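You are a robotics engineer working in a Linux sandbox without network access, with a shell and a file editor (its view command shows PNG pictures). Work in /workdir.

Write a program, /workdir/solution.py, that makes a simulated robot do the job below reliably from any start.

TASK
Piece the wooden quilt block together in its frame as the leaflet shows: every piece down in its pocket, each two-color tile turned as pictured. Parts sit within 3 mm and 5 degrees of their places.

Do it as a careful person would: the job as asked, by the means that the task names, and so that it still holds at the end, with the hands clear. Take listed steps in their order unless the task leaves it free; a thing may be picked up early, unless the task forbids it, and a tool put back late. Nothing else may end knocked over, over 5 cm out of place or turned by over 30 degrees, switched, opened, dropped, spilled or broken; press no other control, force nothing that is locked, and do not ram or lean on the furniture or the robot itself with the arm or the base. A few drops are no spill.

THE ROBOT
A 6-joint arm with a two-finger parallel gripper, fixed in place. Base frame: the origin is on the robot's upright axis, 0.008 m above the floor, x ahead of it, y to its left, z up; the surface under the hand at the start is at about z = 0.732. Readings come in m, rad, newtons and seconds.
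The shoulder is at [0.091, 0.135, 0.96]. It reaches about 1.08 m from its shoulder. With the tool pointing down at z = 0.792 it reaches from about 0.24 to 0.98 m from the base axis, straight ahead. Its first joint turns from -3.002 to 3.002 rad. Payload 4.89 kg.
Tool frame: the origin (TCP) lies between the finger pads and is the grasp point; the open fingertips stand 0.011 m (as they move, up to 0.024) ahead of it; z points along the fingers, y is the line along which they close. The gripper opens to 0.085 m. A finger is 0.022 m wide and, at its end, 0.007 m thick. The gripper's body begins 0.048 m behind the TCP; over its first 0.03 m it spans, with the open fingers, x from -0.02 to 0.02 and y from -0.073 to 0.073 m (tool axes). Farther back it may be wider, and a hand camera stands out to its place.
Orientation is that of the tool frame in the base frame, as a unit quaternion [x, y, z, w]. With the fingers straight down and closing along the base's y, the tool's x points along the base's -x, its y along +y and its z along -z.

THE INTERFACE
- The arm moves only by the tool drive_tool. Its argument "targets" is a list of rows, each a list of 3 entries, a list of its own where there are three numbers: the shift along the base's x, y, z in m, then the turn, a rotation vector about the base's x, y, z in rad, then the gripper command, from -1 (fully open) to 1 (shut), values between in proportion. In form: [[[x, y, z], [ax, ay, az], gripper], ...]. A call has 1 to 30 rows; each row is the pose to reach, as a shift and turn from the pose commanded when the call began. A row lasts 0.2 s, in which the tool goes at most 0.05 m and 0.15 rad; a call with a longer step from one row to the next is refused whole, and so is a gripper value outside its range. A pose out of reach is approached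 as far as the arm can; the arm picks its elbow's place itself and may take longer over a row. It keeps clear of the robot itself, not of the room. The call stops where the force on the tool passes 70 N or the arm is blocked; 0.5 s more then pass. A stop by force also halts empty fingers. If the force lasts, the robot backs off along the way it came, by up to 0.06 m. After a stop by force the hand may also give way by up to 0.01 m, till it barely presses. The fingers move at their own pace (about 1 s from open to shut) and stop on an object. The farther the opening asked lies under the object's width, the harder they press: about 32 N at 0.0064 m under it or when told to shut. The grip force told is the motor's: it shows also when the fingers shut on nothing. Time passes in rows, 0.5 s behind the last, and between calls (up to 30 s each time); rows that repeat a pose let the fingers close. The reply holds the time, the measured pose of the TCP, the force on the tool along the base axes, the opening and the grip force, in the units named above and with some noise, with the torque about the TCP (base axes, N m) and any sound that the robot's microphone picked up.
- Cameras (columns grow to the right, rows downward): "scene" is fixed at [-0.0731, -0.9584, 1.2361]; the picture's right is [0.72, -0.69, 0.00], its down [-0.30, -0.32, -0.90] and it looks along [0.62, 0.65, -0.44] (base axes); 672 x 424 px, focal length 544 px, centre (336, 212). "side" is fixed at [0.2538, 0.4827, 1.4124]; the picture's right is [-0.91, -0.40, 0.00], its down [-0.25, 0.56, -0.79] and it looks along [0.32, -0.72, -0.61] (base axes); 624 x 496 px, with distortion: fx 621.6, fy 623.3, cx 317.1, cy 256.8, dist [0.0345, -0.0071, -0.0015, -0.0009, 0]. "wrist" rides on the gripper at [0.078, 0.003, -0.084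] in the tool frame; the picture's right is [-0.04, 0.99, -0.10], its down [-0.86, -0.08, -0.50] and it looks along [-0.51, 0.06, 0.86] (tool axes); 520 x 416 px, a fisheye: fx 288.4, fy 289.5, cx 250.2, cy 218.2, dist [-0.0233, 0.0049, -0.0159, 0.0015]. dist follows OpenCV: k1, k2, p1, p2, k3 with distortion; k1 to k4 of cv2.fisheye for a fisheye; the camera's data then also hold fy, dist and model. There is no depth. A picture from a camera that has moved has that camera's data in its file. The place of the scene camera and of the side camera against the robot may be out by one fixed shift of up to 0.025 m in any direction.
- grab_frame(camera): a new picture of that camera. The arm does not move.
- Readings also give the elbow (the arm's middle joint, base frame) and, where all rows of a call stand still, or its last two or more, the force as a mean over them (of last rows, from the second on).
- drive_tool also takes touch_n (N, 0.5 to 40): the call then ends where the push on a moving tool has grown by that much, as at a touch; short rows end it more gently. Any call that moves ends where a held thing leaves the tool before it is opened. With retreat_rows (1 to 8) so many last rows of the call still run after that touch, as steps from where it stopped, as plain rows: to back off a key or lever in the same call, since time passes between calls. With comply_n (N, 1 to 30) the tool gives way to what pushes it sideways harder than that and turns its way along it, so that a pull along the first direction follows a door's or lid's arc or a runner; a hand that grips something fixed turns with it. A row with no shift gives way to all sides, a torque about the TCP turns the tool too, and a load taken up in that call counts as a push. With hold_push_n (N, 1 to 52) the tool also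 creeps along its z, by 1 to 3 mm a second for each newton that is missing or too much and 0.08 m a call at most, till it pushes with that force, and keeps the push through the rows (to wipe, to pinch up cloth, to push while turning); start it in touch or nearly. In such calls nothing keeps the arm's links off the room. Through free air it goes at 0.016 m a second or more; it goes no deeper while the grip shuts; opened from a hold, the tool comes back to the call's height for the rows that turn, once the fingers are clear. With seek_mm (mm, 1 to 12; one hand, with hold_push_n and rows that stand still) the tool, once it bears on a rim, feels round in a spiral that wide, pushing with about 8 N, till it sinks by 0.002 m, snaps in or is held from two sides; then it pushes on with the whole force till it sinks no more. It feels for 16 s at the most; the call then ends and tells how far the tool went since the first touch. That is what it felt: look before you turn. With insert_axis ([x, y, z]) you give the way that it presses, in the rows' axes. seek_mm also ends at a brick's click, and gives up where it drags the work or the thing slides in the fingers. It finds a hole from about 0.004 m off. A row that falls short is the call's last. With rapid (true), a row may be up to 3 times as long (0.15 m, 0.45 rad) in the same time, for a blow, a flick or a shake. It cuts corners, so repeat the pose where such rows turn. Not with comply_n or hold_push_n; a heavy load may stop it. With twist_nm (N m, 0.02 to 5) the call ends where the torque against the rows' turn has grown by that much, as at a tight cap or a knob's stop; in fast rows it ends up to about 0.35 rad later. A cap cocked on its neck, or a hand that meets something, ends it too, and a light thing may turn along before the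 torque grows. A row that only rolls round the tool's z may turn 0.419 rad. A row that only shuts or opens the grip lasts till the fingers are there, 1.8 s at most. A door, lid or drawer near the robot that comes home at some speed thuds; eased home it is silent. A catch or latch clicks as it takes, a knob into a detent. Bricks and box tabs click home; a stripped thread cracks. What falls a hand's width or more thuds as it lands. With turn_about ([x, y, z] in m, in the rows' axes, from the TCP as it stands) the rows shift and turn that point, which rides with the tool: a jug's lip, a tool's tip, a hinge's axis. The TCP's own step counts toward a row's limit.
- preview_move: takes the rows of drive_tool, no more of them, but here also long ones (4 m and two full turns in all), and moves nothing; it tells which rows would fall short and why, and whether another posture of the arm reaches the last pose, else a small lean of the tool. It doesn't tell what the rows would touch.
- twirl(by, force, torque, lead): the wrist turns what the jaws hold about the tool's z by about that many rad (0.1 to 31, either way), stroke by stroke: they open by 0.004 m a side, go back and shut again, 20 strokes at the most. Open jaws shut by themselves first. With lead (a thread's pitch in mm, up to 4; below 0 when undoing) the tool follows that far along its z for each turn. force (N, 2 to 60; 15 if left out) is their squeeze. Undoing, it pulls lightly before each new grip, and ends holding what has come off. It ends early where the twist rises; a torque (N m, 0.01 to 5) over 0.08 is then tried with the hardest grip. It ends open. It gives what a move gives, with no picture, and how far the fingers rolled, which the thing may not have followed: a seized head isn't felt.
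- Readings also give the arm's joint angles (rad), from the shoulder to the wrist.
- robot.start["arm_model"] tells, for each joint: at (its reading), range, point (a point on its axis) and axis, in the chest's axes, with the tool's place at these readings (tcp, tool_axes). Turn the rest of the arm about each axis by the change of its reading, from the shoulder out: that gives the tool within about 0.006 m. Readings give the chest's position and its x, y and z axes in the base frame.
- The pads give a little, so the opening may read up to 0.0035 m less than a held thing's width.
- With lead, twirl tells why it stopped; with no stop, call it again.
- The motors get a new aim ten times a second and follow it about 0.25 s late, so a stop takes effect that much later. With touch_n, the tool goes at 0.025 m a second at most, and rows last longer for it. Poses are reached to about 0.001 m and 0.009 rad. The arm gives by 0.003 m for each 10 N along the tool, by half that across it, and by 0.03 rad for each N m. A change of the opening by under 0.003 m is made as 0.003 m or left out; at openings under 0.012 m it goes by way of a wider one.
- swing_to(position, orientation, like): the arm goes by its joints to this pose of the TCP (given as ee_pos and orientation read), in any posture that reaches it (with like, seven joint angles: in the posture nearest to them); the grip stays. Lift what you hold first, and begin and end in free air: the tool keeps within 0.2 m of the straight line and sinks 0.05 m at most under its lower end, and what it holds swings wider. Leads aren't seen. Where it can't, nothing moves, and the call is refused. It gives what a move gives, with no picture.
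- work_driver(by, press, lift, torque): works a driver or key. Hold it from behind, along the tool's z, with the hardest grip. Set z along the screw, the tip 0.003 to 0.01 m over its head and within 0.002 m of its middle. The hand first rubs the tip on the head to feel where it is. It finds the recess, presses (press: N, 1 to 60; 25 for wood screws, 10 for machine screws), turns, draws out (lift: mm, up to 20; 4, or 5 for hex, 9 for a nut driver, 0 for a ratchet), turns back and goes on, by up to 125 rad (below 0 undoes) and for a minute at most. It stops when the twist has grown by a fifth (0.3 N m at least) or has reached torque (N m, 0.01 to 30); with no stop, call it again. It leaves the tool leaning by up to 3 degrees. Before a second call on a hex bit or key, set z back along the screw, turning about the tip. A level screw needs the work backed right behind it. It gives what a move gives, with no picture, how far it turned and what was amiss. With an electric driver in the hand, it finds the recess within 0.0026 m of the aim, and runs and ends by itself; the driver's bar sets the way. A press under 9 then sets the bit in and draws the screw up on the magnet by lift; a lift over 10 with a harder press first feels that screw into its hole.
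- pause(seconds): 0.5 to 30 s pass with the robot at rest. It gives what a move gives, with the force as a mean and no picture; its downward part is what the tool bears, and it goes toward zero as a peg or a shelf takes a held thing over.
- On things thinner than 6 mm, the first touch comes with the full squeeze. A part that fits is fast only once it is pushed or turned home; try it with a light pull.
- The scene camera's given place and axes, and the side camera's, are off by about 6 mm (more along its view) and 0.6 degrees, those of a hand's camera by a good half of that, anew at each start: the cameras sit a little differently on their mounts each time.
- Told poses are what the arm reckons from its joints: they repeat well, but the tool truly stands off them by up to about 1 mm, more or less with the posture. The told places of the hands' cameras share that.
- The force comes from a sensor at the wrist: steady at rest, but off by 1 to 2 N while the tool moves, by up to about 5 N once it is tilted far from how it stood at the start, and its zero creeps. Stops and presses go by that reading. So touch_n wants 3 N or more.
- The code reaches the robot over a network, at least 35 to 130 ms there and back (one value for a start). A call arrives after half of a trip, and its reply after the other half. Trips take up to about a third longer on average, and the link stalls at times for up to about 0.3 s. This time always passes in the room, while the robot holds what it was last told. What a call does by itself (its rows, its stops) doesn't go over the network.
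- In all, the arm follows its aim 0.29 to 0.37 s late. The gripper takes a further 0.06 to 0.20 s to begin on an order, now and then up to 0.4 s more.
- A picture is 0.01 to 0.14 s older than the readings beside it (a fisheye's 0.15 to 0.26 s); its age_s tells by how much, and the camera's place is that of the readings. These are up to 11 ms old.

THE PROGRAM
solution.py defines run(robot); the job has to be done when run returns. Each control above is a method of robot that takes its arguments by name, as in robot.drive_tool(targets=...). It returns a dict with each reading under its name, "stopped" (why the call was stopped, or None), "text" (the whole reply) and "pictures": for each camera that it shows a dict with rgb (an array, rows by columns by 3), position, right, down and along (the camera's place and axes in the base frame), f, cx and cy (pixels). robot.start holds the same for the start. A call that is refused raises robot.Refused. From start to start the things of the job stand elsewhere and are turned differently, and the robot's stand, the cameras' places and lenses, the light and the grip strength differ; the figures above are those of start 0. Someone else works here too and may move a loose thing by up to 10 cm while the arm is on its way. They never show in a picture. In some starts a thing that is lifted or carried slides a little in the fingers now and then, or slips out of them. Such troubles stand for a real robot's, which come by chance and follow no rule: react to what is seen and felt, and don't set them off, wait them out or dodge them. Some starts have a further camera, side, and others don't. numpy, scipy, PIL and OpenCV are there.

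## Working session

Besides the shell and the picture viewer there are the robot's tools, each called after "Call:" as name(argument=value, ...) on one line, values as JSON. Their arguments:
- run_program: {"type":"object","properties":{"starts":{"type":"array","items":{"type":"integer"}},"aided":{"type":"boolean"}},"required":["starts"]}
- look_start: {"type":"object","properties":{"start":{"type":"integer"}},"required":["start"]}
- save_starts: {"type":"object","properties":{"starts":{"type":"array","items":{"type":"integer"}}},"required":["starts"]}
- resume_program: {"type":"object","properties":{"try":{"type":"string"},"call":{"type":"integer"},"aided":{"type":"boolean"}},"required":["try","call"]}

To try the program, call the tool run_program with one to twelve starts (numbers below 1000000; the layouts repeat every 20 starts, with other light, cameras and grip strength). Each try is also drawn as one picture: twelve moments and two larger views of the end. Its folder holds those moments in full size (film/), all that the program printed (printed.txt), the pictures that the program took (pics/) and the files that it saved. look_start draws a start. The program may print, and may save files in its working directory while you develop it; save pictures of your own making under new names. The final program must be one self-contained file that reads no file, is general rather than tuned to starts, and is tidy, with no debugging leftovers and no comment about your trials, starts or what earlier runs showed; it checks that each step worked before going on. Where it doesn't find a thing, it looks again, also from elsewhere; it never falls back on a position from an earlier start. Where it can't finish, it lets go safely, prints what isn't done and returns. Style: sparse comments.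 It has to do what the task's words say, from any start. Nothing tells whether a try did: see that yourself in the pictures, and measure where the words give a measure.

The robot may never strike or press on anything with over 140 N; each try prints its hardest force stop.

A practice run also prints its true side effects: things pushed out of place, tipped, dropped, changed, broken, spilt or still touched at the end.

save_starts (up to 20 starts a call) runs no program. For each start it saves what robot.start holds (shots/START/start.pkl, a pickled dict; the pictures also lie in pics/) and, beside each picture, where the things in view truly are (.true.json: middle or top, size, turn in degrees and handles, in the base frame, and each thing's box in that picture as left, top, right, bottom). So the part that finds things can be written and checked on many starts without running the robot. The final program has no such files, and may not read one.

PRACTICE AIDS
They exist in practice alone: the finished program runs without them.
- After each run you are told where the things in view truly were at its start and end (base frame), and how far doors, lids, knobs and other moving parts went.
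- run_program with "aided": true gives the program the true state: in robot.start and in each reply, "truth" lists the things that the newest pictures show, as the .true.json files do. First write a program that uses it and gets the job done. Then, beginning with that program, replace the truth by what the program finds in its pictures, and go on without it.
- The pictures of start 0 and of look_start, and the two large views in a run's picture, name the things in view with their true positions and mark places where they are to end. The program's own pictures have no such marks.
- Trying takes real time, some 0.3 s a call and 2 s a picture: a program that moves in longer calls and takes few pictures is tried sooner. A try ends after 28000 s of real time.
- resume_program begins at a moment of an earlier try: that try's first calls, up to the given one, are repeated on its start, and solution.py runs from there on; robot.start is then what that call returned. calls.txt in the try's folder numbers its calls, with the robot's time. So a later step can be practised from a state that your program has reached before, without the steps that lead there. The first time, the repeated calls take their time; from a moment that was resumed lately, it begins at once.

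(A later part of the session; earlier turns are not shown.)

View /tmp/m_scene0.png

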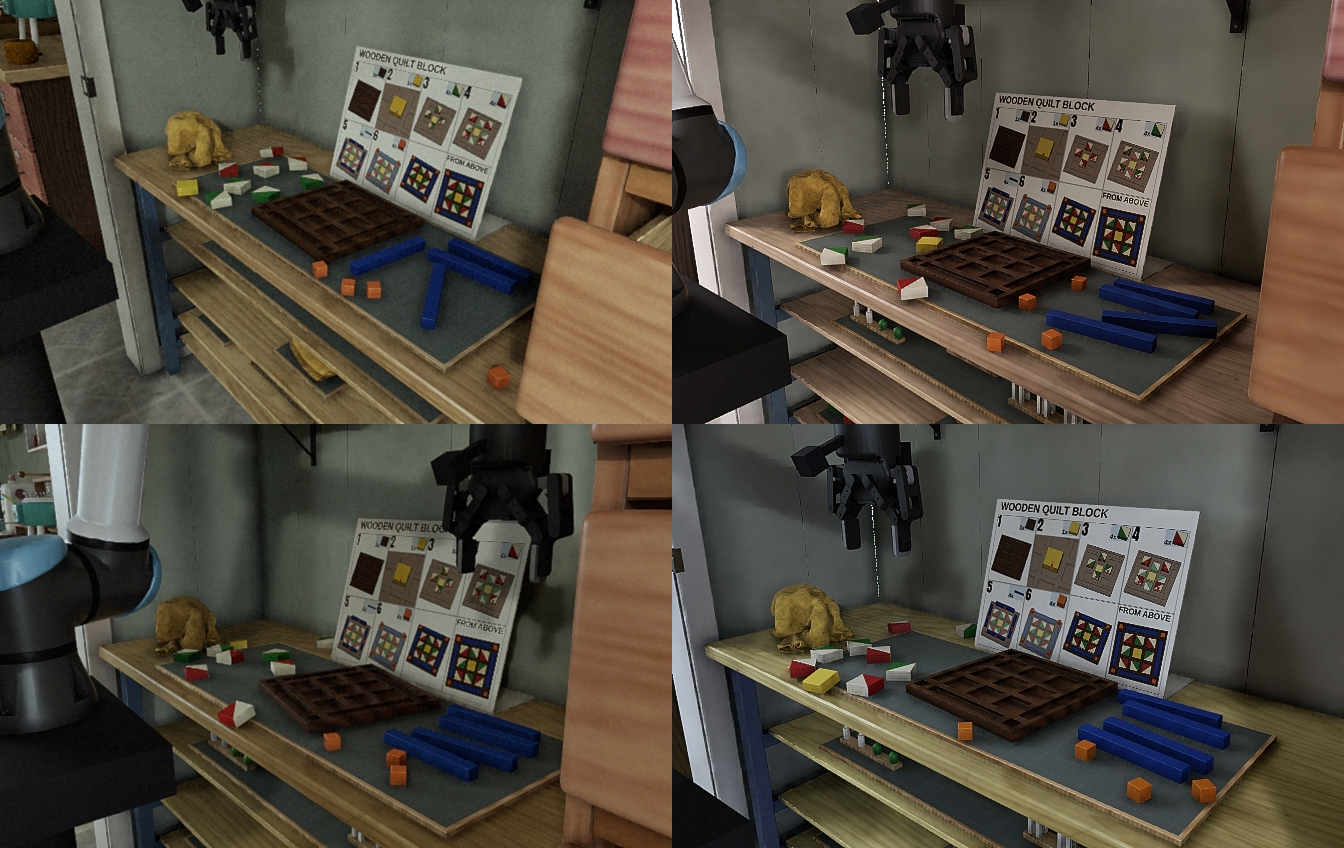

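View /tmp/m_side0.png

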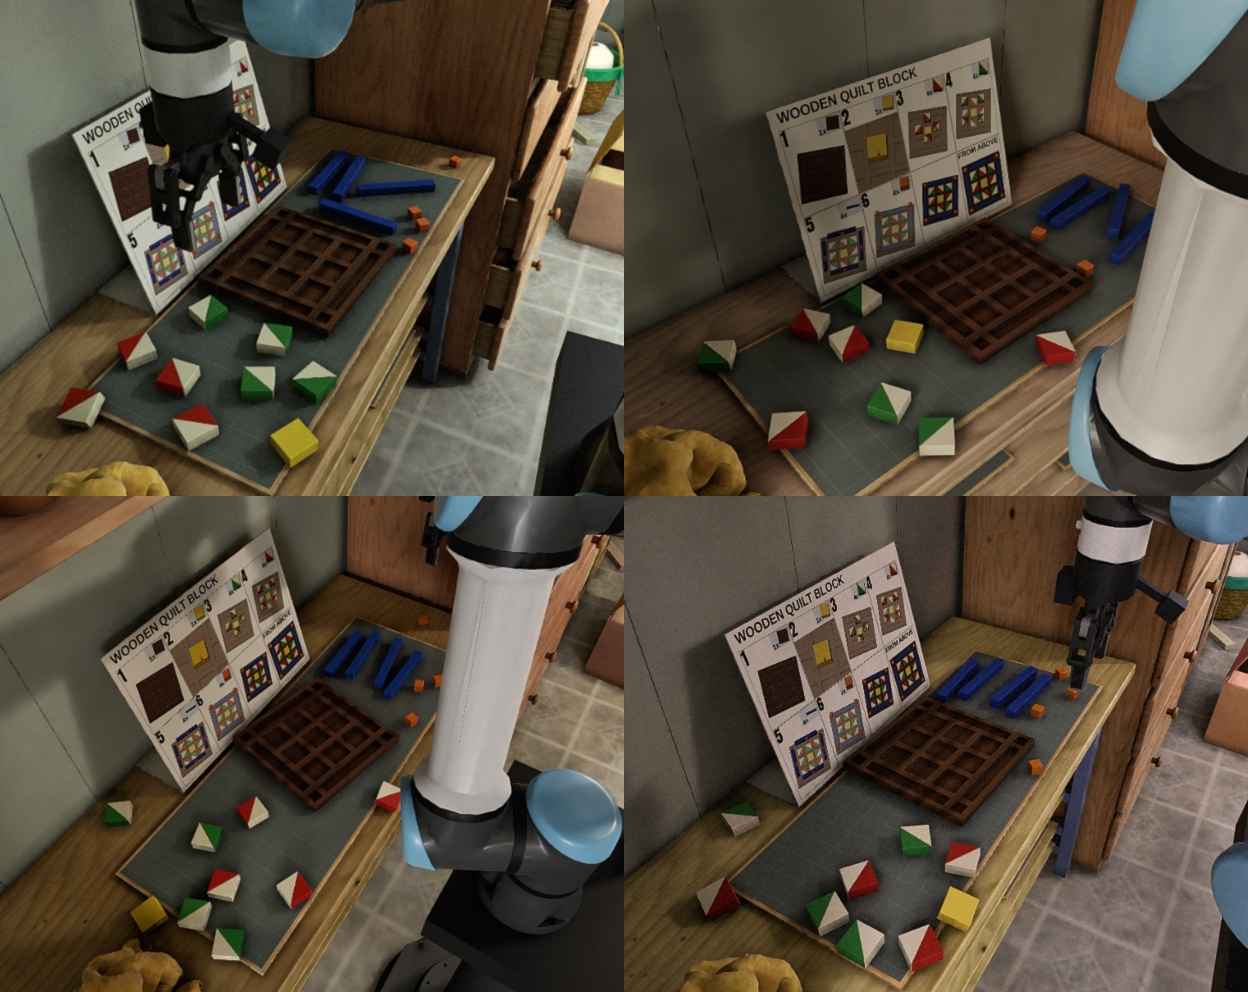

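View /tmp/m_scene1.png

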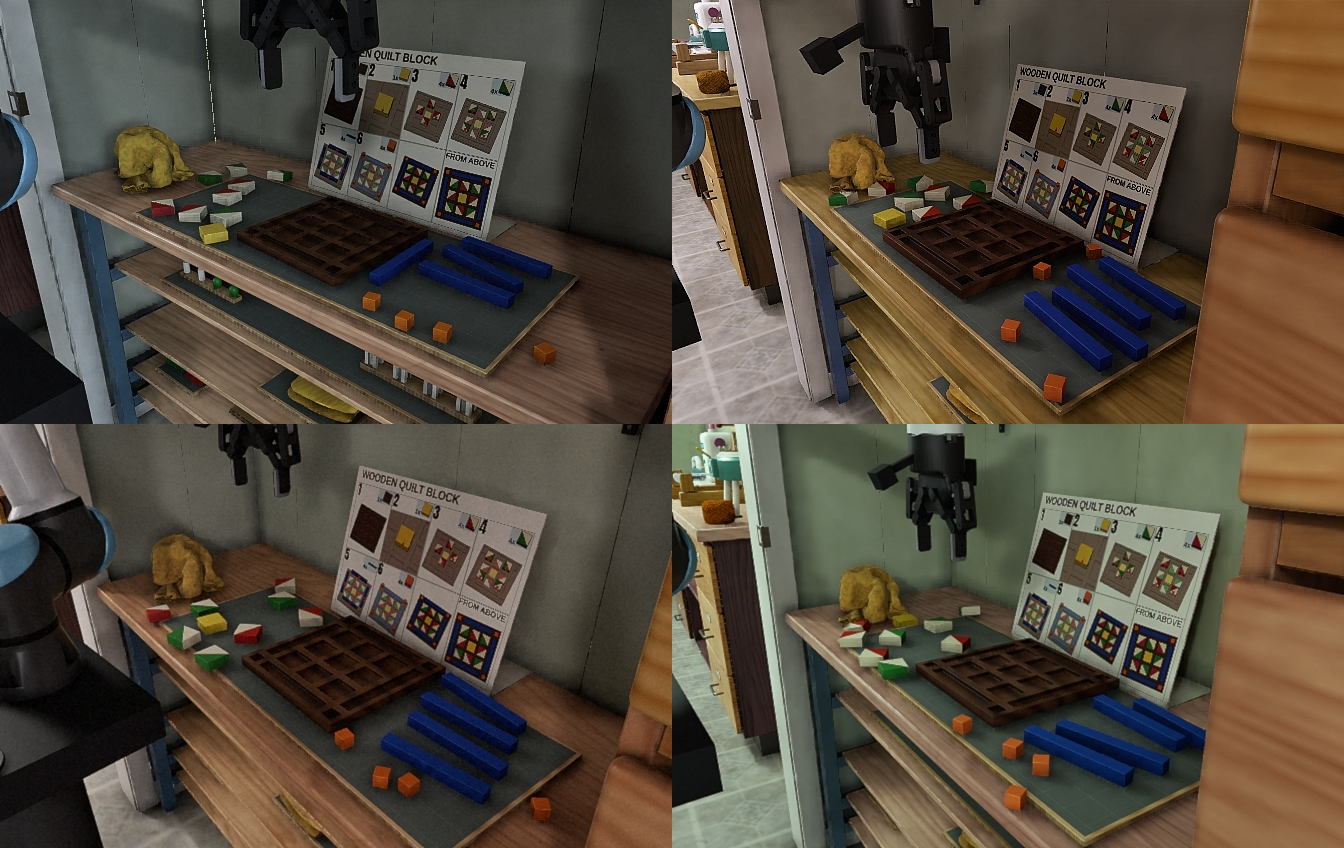

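View /tmp/m_scene2.png

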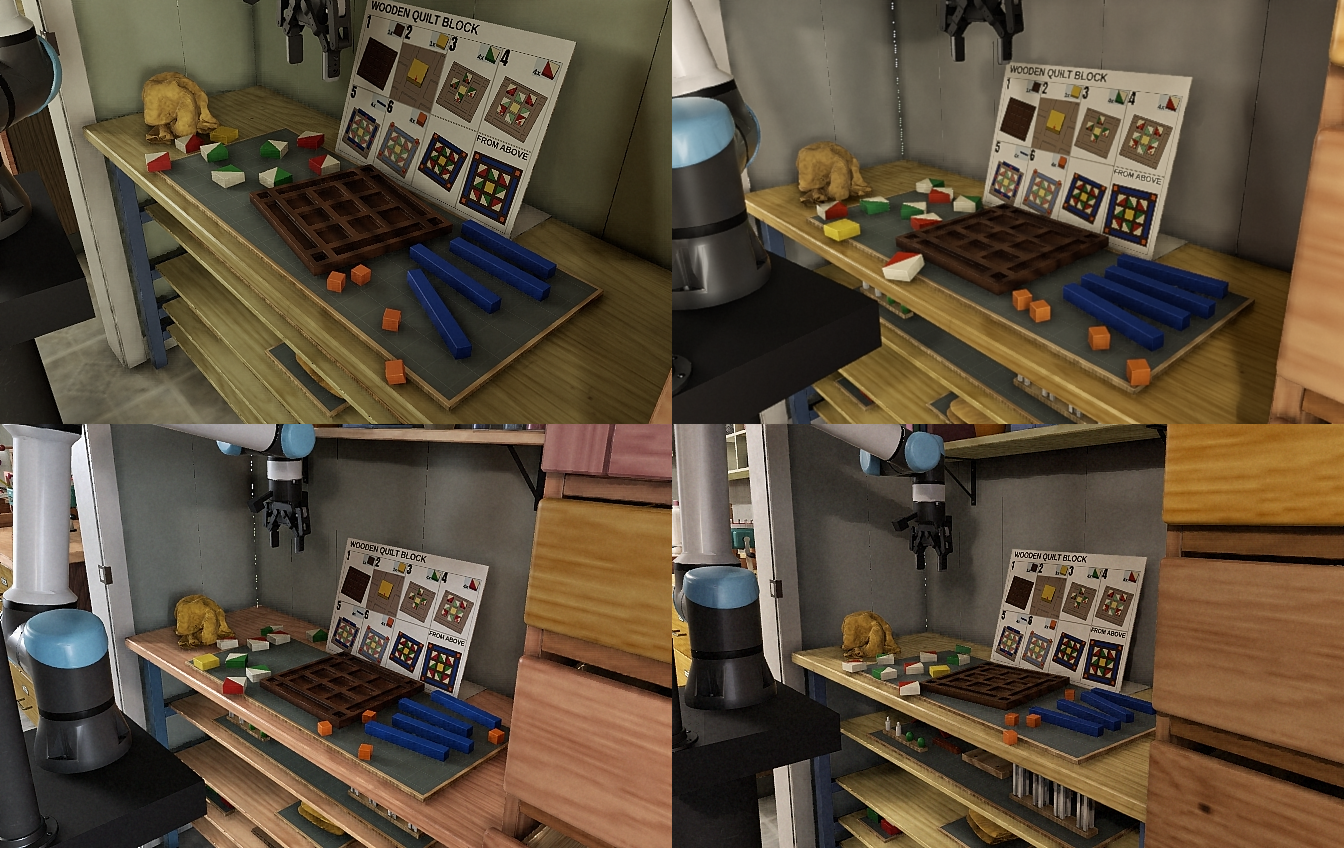

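View /tmp/m_side3.png

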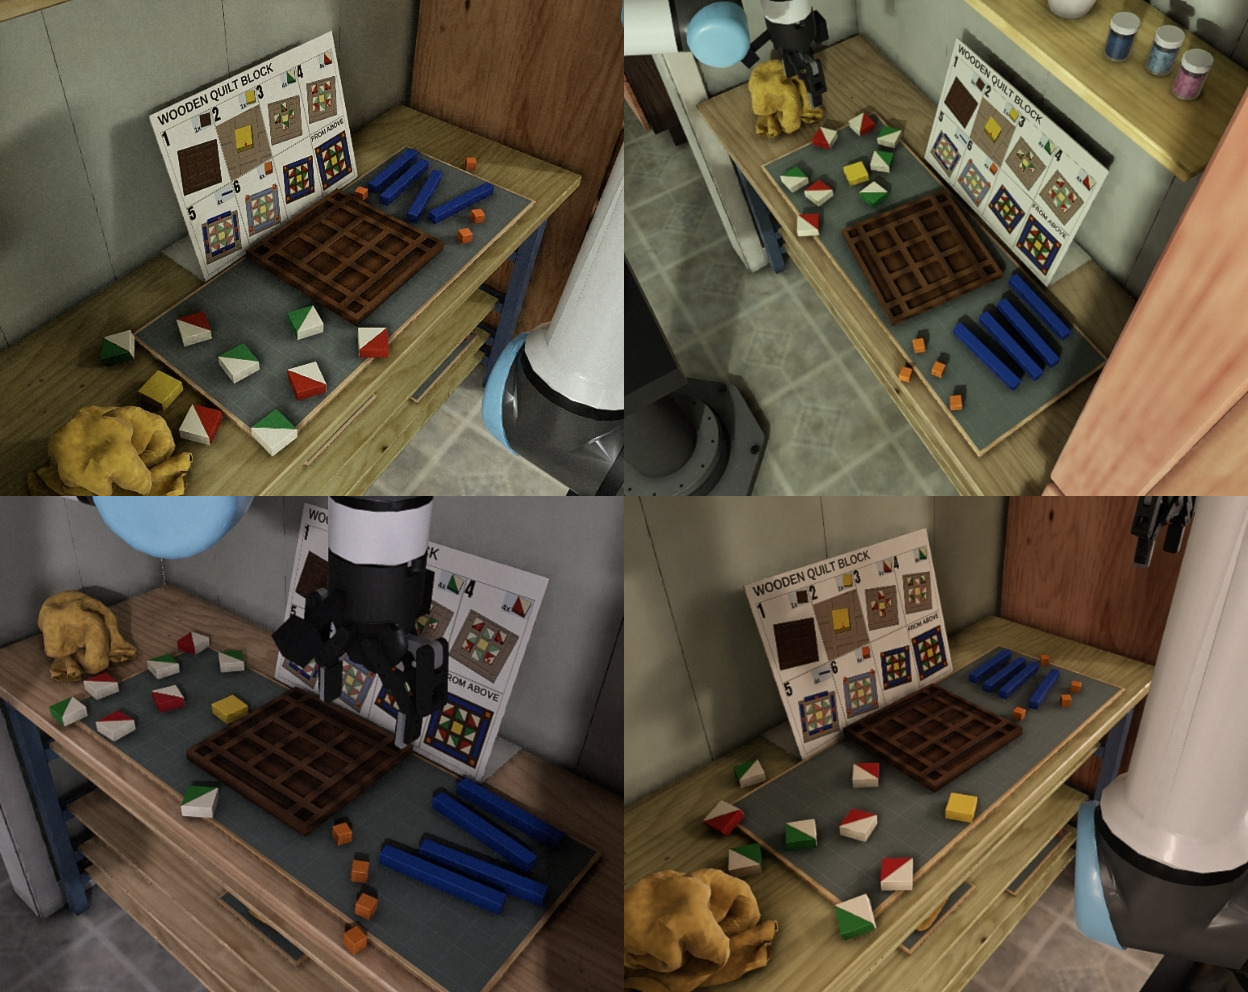

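View /tmp/m_side4.png

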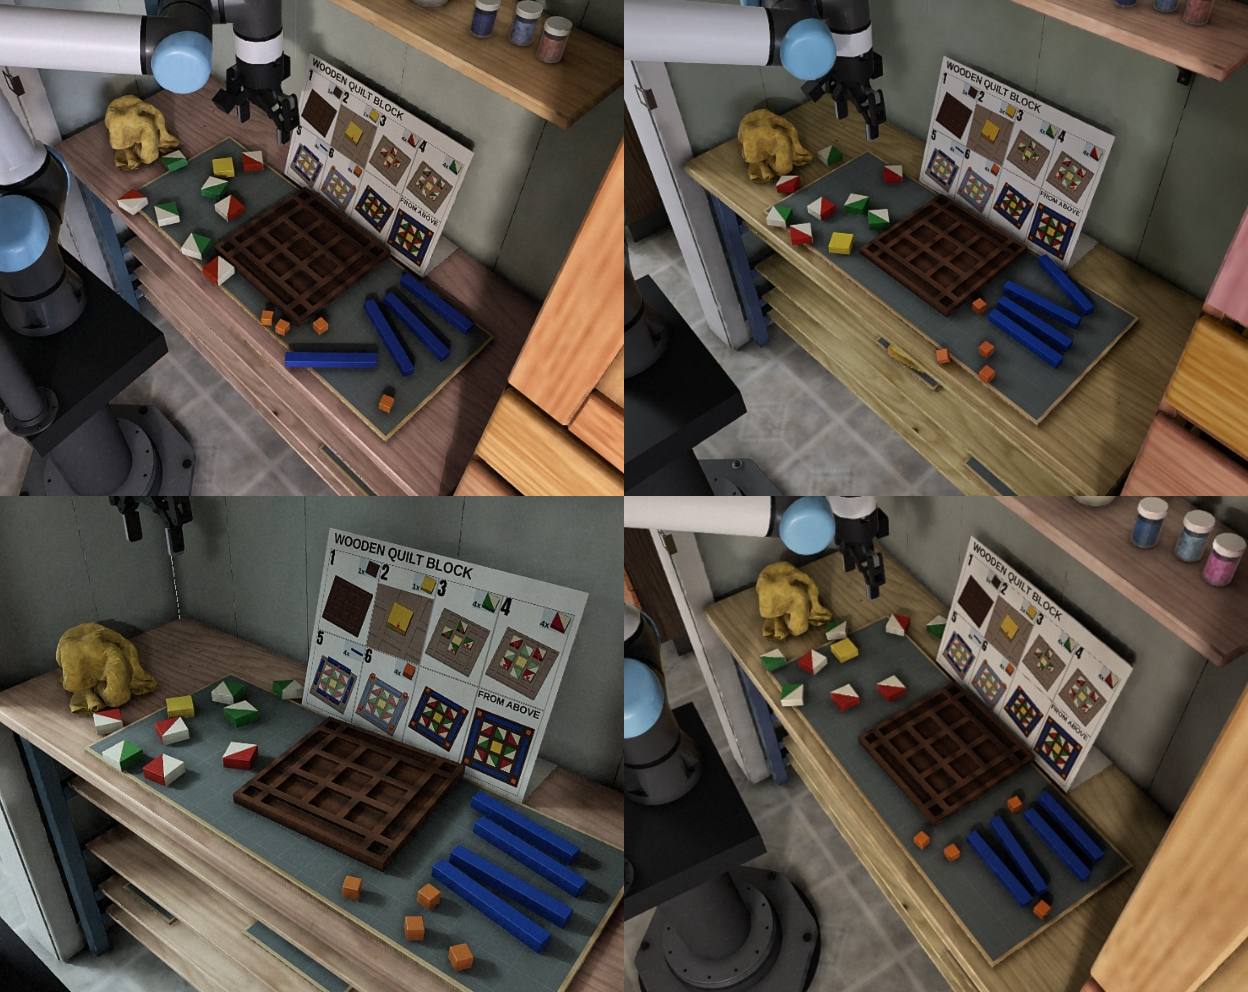

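```bash
cd /workdir; cat > solution.py <<'E'
import numpy as np, pickle
from scipy.spatial.transform import Rotation as Rot
DOWN=Rot.from_quat([0,1,0,0])
def run(robot):
    st=robot.start
    log=[st]
    cur=[np.array(st['ee_pos']),Rot.from_quat(st['orientation'])]
    def go(p,R,g=-1):
        d=np.array(p)-cur[0]; rv=(R*cur[1].inv()).as_rotvec()
        n=int(max(1,np.ceil(np.linalg.norm(d)/0.045),np.ceil(np.linalg.norm(rv)/0.14)))
        rows=[[list(d*k/n),list(rv*k/n),g] for k in range(1,n+1)]
        r=robot.drive_tool(targets=rows)
        cur[0]=np.array(p);cur[1]=R
        print(p,r['text'].replace('\n','; '),list(r.get('pictures',{})),r['stopped'])
        return r
    def shot():
        r=robot.grab_frame(camera='wrist'); log.append(r)
        print('shot',r['text'].replace('\n','; '))
    print(st['truth'])
    tr=st['truth']
    things=tr['things'] if isinstance(tr,dict) else tr
    F=[t for t in things if t['name']=='quilt frame'][0]
    c=np.array(F['centre']); c[2]=F['foot_top_z'][1]
    Z=lambda a:Rot.from_rotvec([0,0,np.radians(a)])*DOWN
    for dy in (0.3,0,-0.3):
        go(c+[-0.03,dy,0.22],DOWN); shot()
    go(c+[-0.03,0,0.12],DOWN); shot()
    go(c+[0,0,0.12],Z(80)); shot()
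    go(c+[0,0,0.12],Z(-80)); shot()
    go(c+[0,0,0.04],DOWN); shot()
    go(c+[0,0,0.04],DOWN,0); go(c+[0,0,0.04],DOWN,0); shot()
    go(c+[0,0,0.04],DOWN,0.55); go(c+[0,0,0.04],DOWN,0.55); shot()
    go(c+[0.02,-0.11,0.14],DOWN)
    go(c+[0.05,-0.11,0.14],Rot.from_rotvec([0,-0.7,0])*DOWN); shot()
    go(c+[0.05,-0.0,0.22],Rot.from_rotvec([0,-0.7,0])*DOWN); shot()
    go(c+[0,0,0.2],DOWN)
    pickle.dump(log,open('log.pkl','wb'))
E
```

```text
(no output)
```

Call:
run_program(starts=[0], aided=true)

```text
start 0: the program ran to its end; ended at 31 s after 26 calls; force stops 0; side effects: none; picture: runs/002_start0/film.png
truly, at the start (base frame, m): quilt frame middle [0.586, -0.259, 0.748], turned -97.0 degrees; yellow middle tile middle [0.446, 0.065, 0.748], turned -29.0 degrees; green and cream tile middle [0.462, -0.033, 0.748], turned -107.0 degrees; red and cream tile middle [0.637, 0.033, 0.748], turned -177.0 degrees; blue border strip middle [0.549, -0.429, 0.748], turned -8.0 degrees; orange corner block middle [0.429, -0.45, 0.748], turned -140.0 degrees; green and cream tile middle [0.548, -0.084, 0.748], turned 13.0 degrees; red and cream tile middle [0.572, 0.093, 0.748], turned 58.0 degrees; blue border strip middle [0.513, -0.553, 0.748], turned 31.0 degrees; orange corner block middle [0.432, -0.381, 0.748], turned -111.0 degrees; green and cream tile middle [0.532, -0.001, 0.748], turned -157.0 degrees; red and cream tile middle [0.726, 0.126, 0.747], turned 101.0 degrees; blue border strip middle [0.612, -0.551, 0.748], turned 93.0 degrees; orange corner block middle [0.453, -0.482, 0.748], turned 139.0 degrees; green and cream tile middle [0.668, -0.095, 0.748], turned -23.0 degrees; red and cream tile middle [0.72, 0.014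, 0.748], turned 145.0 degrees
truly, at the end (base frame, m): quilt frame middle [0.586, -0.259, 0.748], turned -97.0 degrees; yellow middle tile middle [0.446, 0.065, 0.748], turned -29.0 degrees; green and cream tile middle [0.462, -0.033, 0.748], turned -107.0 degrees; red and cream tile middle [0.637, 0.033, 0.748], turned -177.0 degrees; blue border strip middle [0.549, -0.429, 0.748], turned -8.0 degrees; orange corner block middle [0.429, -0.45, 0.748], turned -140.0 degrees; green and cream tile middle [0.548, -0.084, 0.748], turned 13.0 degrees; red and cream tile middle [0.572, 0.093, 0.748], turned 58.0 degrees; blue border strip middle [0.513, -0.553, 0.748], turned 31.0 degrees; orange corner block middle [0.432, -0.381, 0.748], turned -111.0 degrees; green and cream tile middle [0.532, -0.001, 0.748], turned -157.0 degrees; red and cream tile middle [0.726, 0.126, 0.747], turned 101.0 degrees; blue border strip middle [0.612, -0.551, 0.748], turned 93.0 degrees; orange corner block middle [0.453, -0.482, 0.748], turned 139.0 degrees; green and cream tile middle [0.668, -0.095, 0.748], turned -23.0 degrees; red and cream tile middle [0.72, 0.014, 0.748], turned 145.0 degrees
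.0, 0.0], [0.0, 1.0, 0.0], [0.0, 0.0, 1.0]] [] None
[ 0.586 -0.259  0.798] clock: 23.7; ee_pos: [0.5863, -0.2592, 0.798]; orientation: [-0.001, 1.0, 0.0, -0.001]; force: [-0.1, 0.3, 0.1]; mean force: [0.2, 0.3, 0.15]; ft_torque: [-0.04, -0.02, 0.01]; finger_gap: 0.0197; gripper_force: 0.0; joint angles: [-0.688, 0.511, 0.0, 1.894, 2.403, 1.573, -0.689]; elbow: [0.2249, -0.1269, 1.3309]; joints allow a turn about the tool's z of: [3.665, -2.269]; chest position: [0.0001, 0.0, 0.96]; chest axes: [[1.0, 0.0, 0.0], [0.0, 1.0, 0.0], [0.0, 0.0, 1.0]] [] None
shot taken
[ 0.606 -0.369  0.898] clock: 25.3; ee_pos: [0.606, -0.3696, 0.8982]; orientation: [-0.001, 1.0, 0.001, -0.001]; force: [0.3, -0.1, -0.4]; ft_torque: [0.0, 0.04, 0.0]; finger_gap: 0.0853; gripper_force: 0.1; joint angles: [-0.799, 0.501, 0.0, 1.583, 2.082, 1.571, -0.801]; elbow: [0.207, -0.1418, 1.3331]; joints allow a turn about the tool's z of: [3.84, -2.269]; chest position: [0.0001, 0.0, 0.96]; chest axes: [[1.0, -0.0001, 0.0], [0.0001, 1.0, 0.0], [0.0, 0.0, 1.0]] [] None
[ 0.636 -0.369  0.898] clock: 27.0; ee_pos: [0.6361, -0.3693, 0.8987]; orientation: [0.001, 0.939, 0.0, 0.344]; force: [2.6, -0.4, 0.4]; ft_torque: [0.03, 0.31, 0.02]; finger_gap: 0.0853; gripper_force: 0.0; joint angles: [-0.963, 0.482, 0.0, 1.948, 2.88, 1.014, -0.831]; elbow: [0.178, -0.1569, 1.337]; joints allow a turn about the tool's z of: [3.84, -2.094]; chest position: [0.0001, 0.0, 0.96]; chest axes: [[1.0, 0.0, 0.0], [0.0, 1.0, 0.0], [0.0, 0.0, 1.0]] [] None
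shot taken
[ 0.636 -0.259  0.978] clock: 28.7; ee_pos: [0.6357, -0.2592, 0.9778]; orientation: [0.002, 0.939, -0.001, 0.344]; force: [3.0, -0.7, 0.9]; ft_torque: [0.06, 0.4, 0.06]; finger_gap: 0.0853; gripper_force: 0.0; joint angles: [-0.827, 0.225, 0.0, 2.073, 2.82, 1.077, -0.691]; elbow: [0.13, -0.0649, 1.3738]; joints allow a turn about the tool's z of: [3.665, -2.269]; chest position: [0.0001, 0.0001, 0.96]; chest axes: [[1.0, 0.0001, 0.0], [-0.0001, 1.0, 0.0], [0.0, 0.0, 1.0]] [] None
shot taken
[ 0.586 -0.259  0.958] clock: 30.5; ee_pos: [0.5864, -0.259, 0.958]; orientation: [0.001, 1.0, 0.0, 0.002]; force: [0.0, 0.2, 0.4]; ft_torque: [-0.03, 0.0, 0.0]; finger_gap: 0.0853; gripper_force: 0.2; joint angles: [-0.688, 0.278, 0.0, 1.738, 2.018, 1.569, -0.686]; elbow: [0.1549, -0.0691, 1.3691]; joints allow a turn about the tool's z of: [3.665, -2.269]; chest position: [0.0001, 0.0, 0.96]; chest axes: [[1.0, 0.0, 0.0], [0.0, 1.0, 0.0], [0.0, 0.0, 1.0]] [] None
```

```bash
cd /workdir; ls -R runs/002_start0 | head -70; head -c 2500 runs/002_start0/printed.txt; cat runs/002_start0/calls.txt | cut -c1-150 | head; python -c "
import pickle
L=pickle.load(open('runs/002_start0/log.pkl','rb'))
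print({k:(v if k not in('pictures','truth') else 0) for k,v in L[1].items()})
print({k:v for k,v in L[1]['pictures']['wrist'].items() if k!='rgb'})
print(L[3]['truth'])
import cv2,numpy as np
ims=[l['pictures']['wrist']['rgb'][...,::-1] for l in L]
cv2.imwrite('/tmp/a.png',np.vstack([np.hstack(ims[1:4]),np.hstack(ims[4:7])]))
cv2.imwrite('/tmp/b.png',np.vstack([np.hstack(ims[7:10]),np.hstack(ims[9:12])]))
"
```

```text
runs/002_start0:
calls.txt
film
film.png
log.pkl
pics
printed.txt
solution.py

runs/002_start0/film:
00_0s.png
01_6s.png
02_6s.png
03_11s.png
04_11s.png
05_19s.png
06_19s.png
07_25s.png
08_25s.png
09_30s.png
10_30s.png
11_31s.png

runs/002_start0/pics:
000_scene.json
000_scene.png
000_side.json
000_side.png
000_wrist.json
000_wrist.png
002_wrist.json
002_wrist.png
004_wrist.json
004_wrist.png
007_wrist.json
007_wrist.png
009_wrist.json
009_wrist.png
012_wrist.json
012_wrist.png
014_wrist.json
014_wrist.png
017_wrist.json
017_wrist.png
020_wrist.json
020_wrist.png
023_wrist.json
023_wrist.png
027_wrist.json
027_wrist.png
029_wrist.json
029_wrist.png
[{'name': 'quilt frame', 'centre': [0.586, -0.259, 0.748], 'size': [0.243, 0.243, 0.019], 'yaw': -97.0, 'tilt': 0, 'foot_top_z': [0.739, 0.758]}, {'name': 'yellow middle tile', 'centre': [0.446, 0.065, 0.748], 'size': [0.043, 0.043, 0.019], 'yaw': -29.0, 'tilt': 0, 'foot_top_z': [0.739, 0.758]}, {'name': 'green and cream tile', 'centre': [0.462, -0.033, 0.748], 'size': [0.043, 0.043, 0.019], 'yaw': -107.0, 'tilt': 0, 'foot_top_z': [0.739, 0.758]}, {'name': 'red and cream tile', 'centre': [0.637, 0.033, 0.748], 'size': [0.043, 0.043, 0.019], 'yaw': -177.0, 'tilt': 0, 'foot_top_z': [0.739, 0.758]}, {'name': 'blue border strip', 'centre': [0.549, -0.429, 0.748], 'size': [0.157, 0.02, 0.019], 'yaw': -8.0, 'tilt': 0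, 'foot_top_z': [0.739, 0.758]}, {'name': 'orange corner block', 'centre': [0.429, -0.45, 0.748], 'size': [0.02, 0.02, 0.019], 'yaw': -140.0, 'tilt': 0, 'foot_top_z': [0.739, 0.758]}, {'name': 'green and cream tile', 'centre': [0.548, -0.084, 0.748], 'size': [0.043, 0.043, 0.019], 'yaw': 13.0, 'tilt': 0, 'foot_top_z': [0.739, 0.758]}, {'name': 'red and cream tile', 'centre': [0.572, 0.093, 0.748], 'size': [0.043, 0.043, 0.019], 'yaw': 58.0, 'tilt': 0, 'foot_top_z': [0.739, 0.758]}, {'name': 'blue border strip', 'centre': [0.513, -0.553, 0.748], 'size': [0.157, 0.02, 0.019], 'yaw': 31.0, 'tilt': 0, 'foot_top_z': [0.739, 0.758]}, {'name': 'orange corner block', 'centre': [0.432, -0.381, 0.748], 'size': [0.02, 0.02, 0.019], 'yaw': -111.0, 'tilt': 0, 'foot_top_z': [0.739, 0.758]}, {'name': 'green and cream tile', 'centre': [0.532, -0.001, 0.748], 'size': [0.043, 0.043, 0.019], 'yaw': -157.0, 'tilt': 0, 'foot_top_z': [0.739, 0.758]}, {'name': 'red and cream tile', 'centre': [0.726, 0.126, 0.747], 'size': [0.043, 0.043, 0.019], 'yaw': 101.0, 'tilt': 15, 'foot_top_z': [0.731, 0.763]}, {'name': 'blue border strip', 'centre': [0.612, -0.551, 0.748], 'size': [0.157, 0.02, 0.019], 'yaw': 93.0, 'tilt': 0, 'foot_top_z': [0.739, 0.758]}, {'name': 'orange corner block', 'centre': [0.453, -0.482, 0.748], 'size': [0.02, 0.02, 0.019], 'yaw': 139.0, 'tilt': 0, 'foot_top_z': [0.739, 0.758]}, {'name': 'green and cream tile', 'centre': [0.668, -0.095, 0.748], 'size': [0.043, 0.043, 0.019], 'yaw': -23.0, 'tilt': 0, 'foot_top_z': [0.739, 0.758]}, {'name': 'red and cream tile', 'centre': [0.72, 0.014, 0.748], 'size': [0.043, 0.043, 0.019], 'yaw': 145.0, 'tilt': 0, 'foot_top_z': [0.739, 0.758]}]
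[0.556 0.041 0.978] clock: 1.3; ee_pos: [0.556, 0.0408, 0.9781]; orientation: [-01 1.3 s drive_tool
2 1.4 s grab_frame
3 3.7 s drive_tool
4 3.8 s grab_frame
5 5.9 s drive_tool
6 6.0 s grab_frame
7 8.3 s drive_tool
8 8.4 s grab_frame
9 11.1 s drive_tool
10 11.2 s grab_frame
{'stopped': None, 'text': 'taken', 'taken': '', 'truth': 0, 'pictures': 0}
{'position': array([0.4771, 0.0451, 1.0614]), 'right': array([0.0396, 0.9945, 0.097 ]), 'down': array([ 0.8599, -0.0833,  0.5037]), 'along': array([ 0.5089,  0.0634, -0.8584]), 'f': 288.4, 'cx': 250.2, 'cy': 218.2, 'fy': 289.5, 'dist': array([-0.0233,  0.0049, -0.0159,  0.0015]), 'model': 'fisheye', 'age_s': 0.169}
[{'name': 'quilt frame', 'centre': [0.586, -0.259, 0.748], 'size': [0.243, 0.243, 0.019], 'yaw': -97.0, 'tilt': 0, 'foot_top_z': [0.739, 0.758]}, {'name': 'yellow middle tile', 'centre': [0.446, 0.065, 0.748], 'size': [0.043, 0.043, 0.019], 'yaw': -29.0, 'tilt': 0, 'foot_top_z': [0.739, 0.758]}, {'name': 'green and cream tile', 'centre': [0.462, -0.033, 0.748], 'size': [0.043, 0.043, 0.019], 'yaw': -107.0, 'tilt': 0, 'foot_top_z': [0.739, 0.758]}, {'name': 'red and cream tile', 'centre': [0.637, 0.033, 0.748], 'size': [0.043, 0.043, 0.019], 'yaw': -177.0, 'tilt': 0, 'foot_top_z': [0.739, 0.758]}, {'name': 'blue border strip', 'centre': [0.549, -0.429, 0.748], 'size': [0.157, 0.02, 0.019], 'yaw': -8.0, 'tilt': 0, 'foot_top_z': [0.739, 0.758]}, {'name': 'orange corner block', 'centre': [0.429, -0.45, 0.748], 'size': [0.02, 0.02, 0.019], 'yaw': -140.0, 'tilt': 0, 'foot_top_z': [0.739, 0.758]}, {'name': 'green and cream tile', 'centre': [0.548, -0.084, 0.748], 'size': [0.043, 0.043, 0.019], 'yaw': 13.0, 'tilt': 0, 'foot_top_z': [0.739, 0.758]}, {'name': 'red and cream tile', 'centre': [0.572, 0.093, 0.748], 'size': [0.043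, 0.043, 0.019], 'yaw': 58.0, 'tilt': 0, 'foot_top_z': [0.739, 0.758]}, {'name': 'blue border strip', 'centre': [0.513, -0.553, 0.748], 'size': [0.157, 0.02, 0.019], 'yaw': 31.0, 'tilt': 0, 'foot_top_z': [0.739, 0.758]}, {'name': 'orange corner block', 'centre': [0.432, -0.381, 0.748], 'size': [0.02, 0.02, 0.019], 'yaw': -111.0, 'tilt': 0, 'foot_top_z': [0.739, 0.758]}, {'name': 'green and cream tile', 'centre': [0.532, -0.001, 0.748], 'size': [0.043, 0.043, 0.019], 'yaw': -157.0, 'tilt': 0, 'foot_top_z': [0.739, 0.758]}, {'name': 'red and cream tile', 'centre': [0.726, 0.126, 0.747], 'size': [0.043, 0.043, 0.019], 'yaw': 101.0, 'tilt': 15, 'foot_top_z': [0.731, 0.763]}, {'name': 'blue border strip', 'centre': [0.612, -0.551, 0.748], 'size': [0.157, 0.02, 0.019], 'yaw': 93.0, 'tilt': 0, 'foot_top_z': [0.739, 0.758]}, {'name': 'orange corner block', 'centre': [0.453, -0.482, 0.748], 'size': [0.02, 0.02, 0.019], 'yaw': 139.0, 'tilt': 0, 'foot_top_z': [0.739, 0.758]}, {'name': 'green and cream tile', 'centre': [0.668, -0.095, 0.748], 'size': [0.043, 0.043, 0.019], 'yaw': -23.0, 'tilt': 0, 'foot_top_z': [0.739, 0.758]}, {'name': 'red and cream tile', 'centre': [0.72, 0.014, 0.748], 'size': [0.043, 0.043, 0.019], 'yaw': 145.0, 'tilt': 0, 'foot_top_z': [0.739, 0.758]}]
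```

View /tmp/a.png

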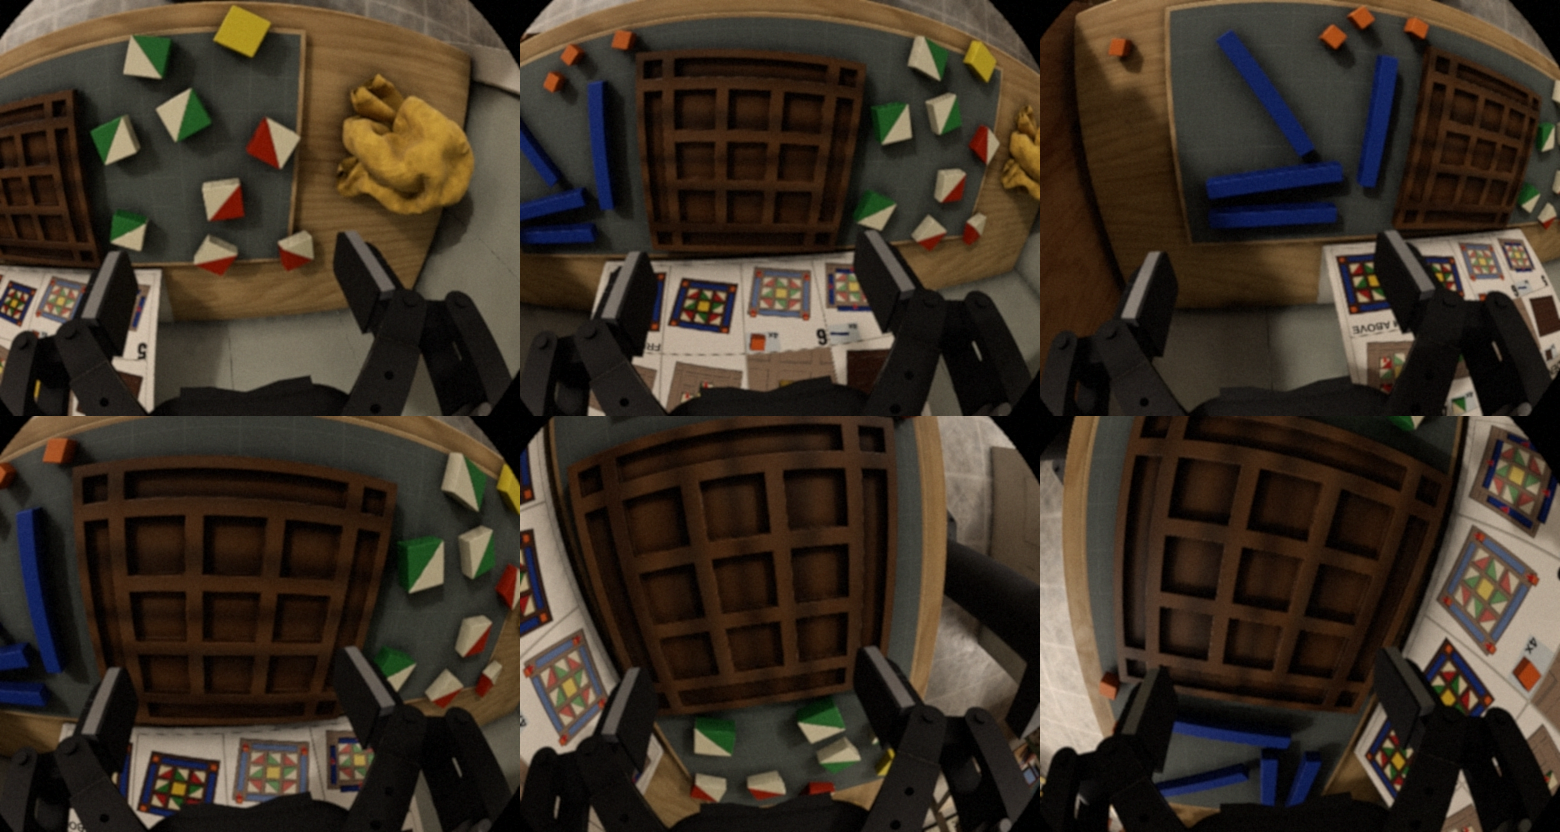

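View /tmp/b.png

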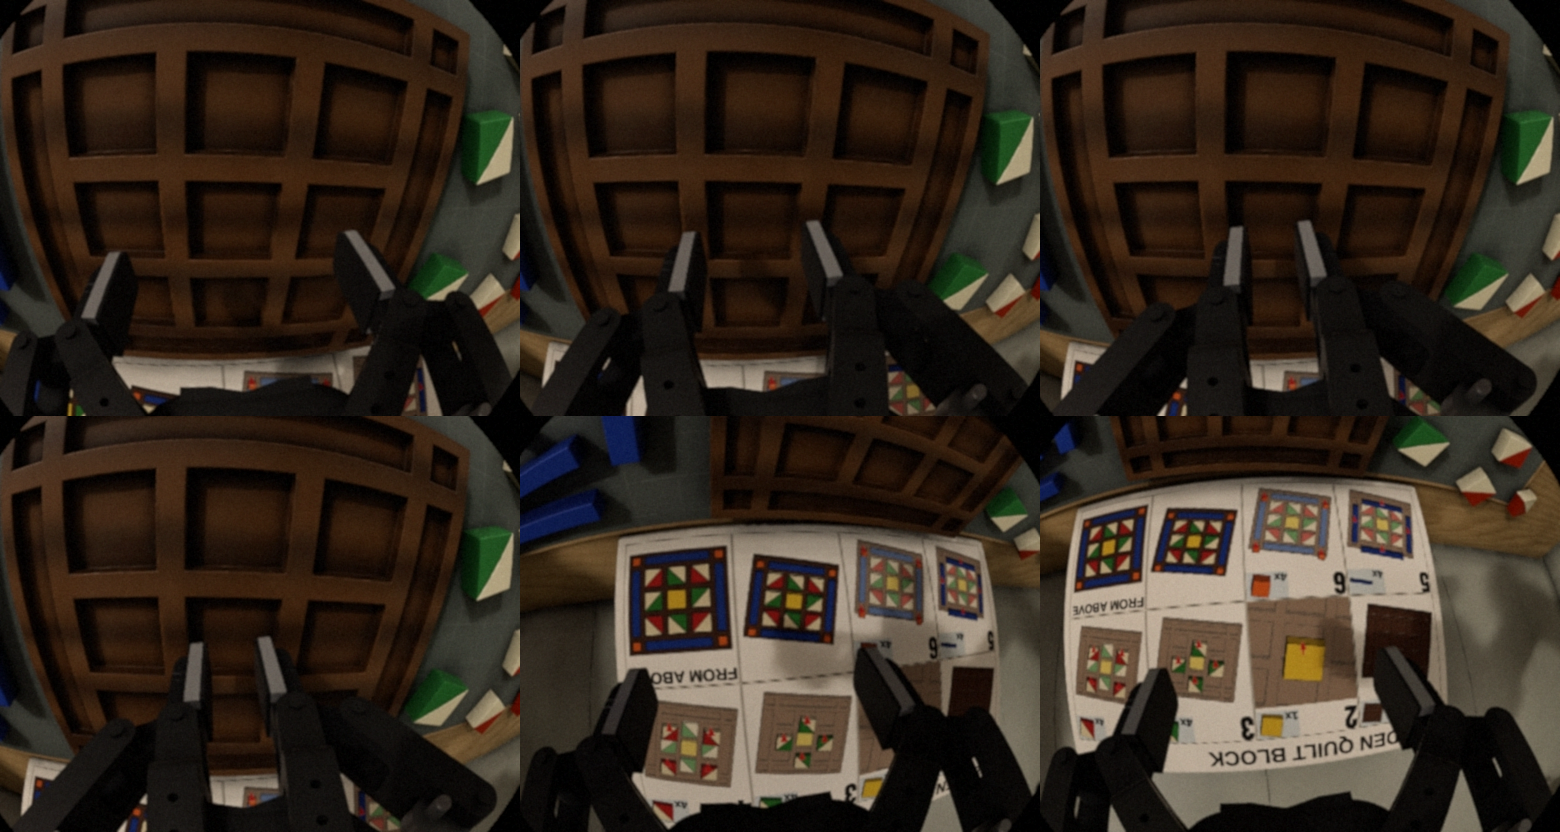

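```bash
cd /workdir; cat > lib0.py <<'E'
import numpy as np,cv2
def proj(p,P):
    d=P-p['position']; x=d@p['right'];y=d@p['down'];z=d@p['along']
    r=np.hypot(x,y)+1e-12
    if p.get('model')=='fisheye':
        t=np.arctan2(r,z);k=p['dist'];td=t*(1+k[0]*t**2+k[1]*t**4+k[2]*t**6+k[3]*t**8)
        return np.stack([p['cx']+p['f']*td*x/r,p['cy']+p['fy']*td*y/r],-1)
    return np.stack([p['cx']+p['f']*x/z,p['cy']+p.get('fy',p['f'])*y/z],-1)
def rect(p,c,yaw,half,res):
    g=np.arange(-half,half,res);u,v=np.meshgrid(g,g)
    P=np.stack([c[0]+u*np.cos(yaw)-v*np.sin(yaw),c[1]+u*np.sin(yaw)+v*np.cos(yaw),c[2]+0*u],-1)
    m=proj(p,P).astype(np.float32)
    return cv2.remap(p['rgb'],m[...,0],m[...,1],cv2.INTER_CUBIC)
E
python -c "
import pickle
from lib0 import *
L=pickle.load(open('runs/002_start0/log.pkl','rb'))
P=[l['pictures']['wrist'] for l in L]
a=rect(P[7],[0.586,-0.259,0.758],np.radians(-7),0.13,0.00025)
a=np.clip(a*2.5,0,255).astype(np.uint8)
cv2.imwrite('/tmp/a.png',a[...,::-1])
b=P[10]['rgb'][110:400,90:350][::-1,::-1]
cv2.imwrite('/tmp/b.png',cv2.resize(b,None,fx=3,fy=3,interpolation=cv2.INTER_CUBIC)[...,::-1])
"; grep -o "finger_gap: [0-9.]*" runs/002_start0/printed.txt | tr '\n' ' '
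```

```text
finger_gap: 0.0853 finger_gap: 0.0853 finger_gap: 0.0853 finger_gap: 0.0853 finger_gap: 0.0853 finger_gap: 0.0853 finger_gap: 0.0853 finger_gap: 0.0425 finger_gap: 0.0425 finger_gap: 0.0197 finger_gap: 0.0197 finger_gap: 0.0853 finger_gap: 0.0853 finger_gap: 0.0853 finger_gap: 0.0853 
```

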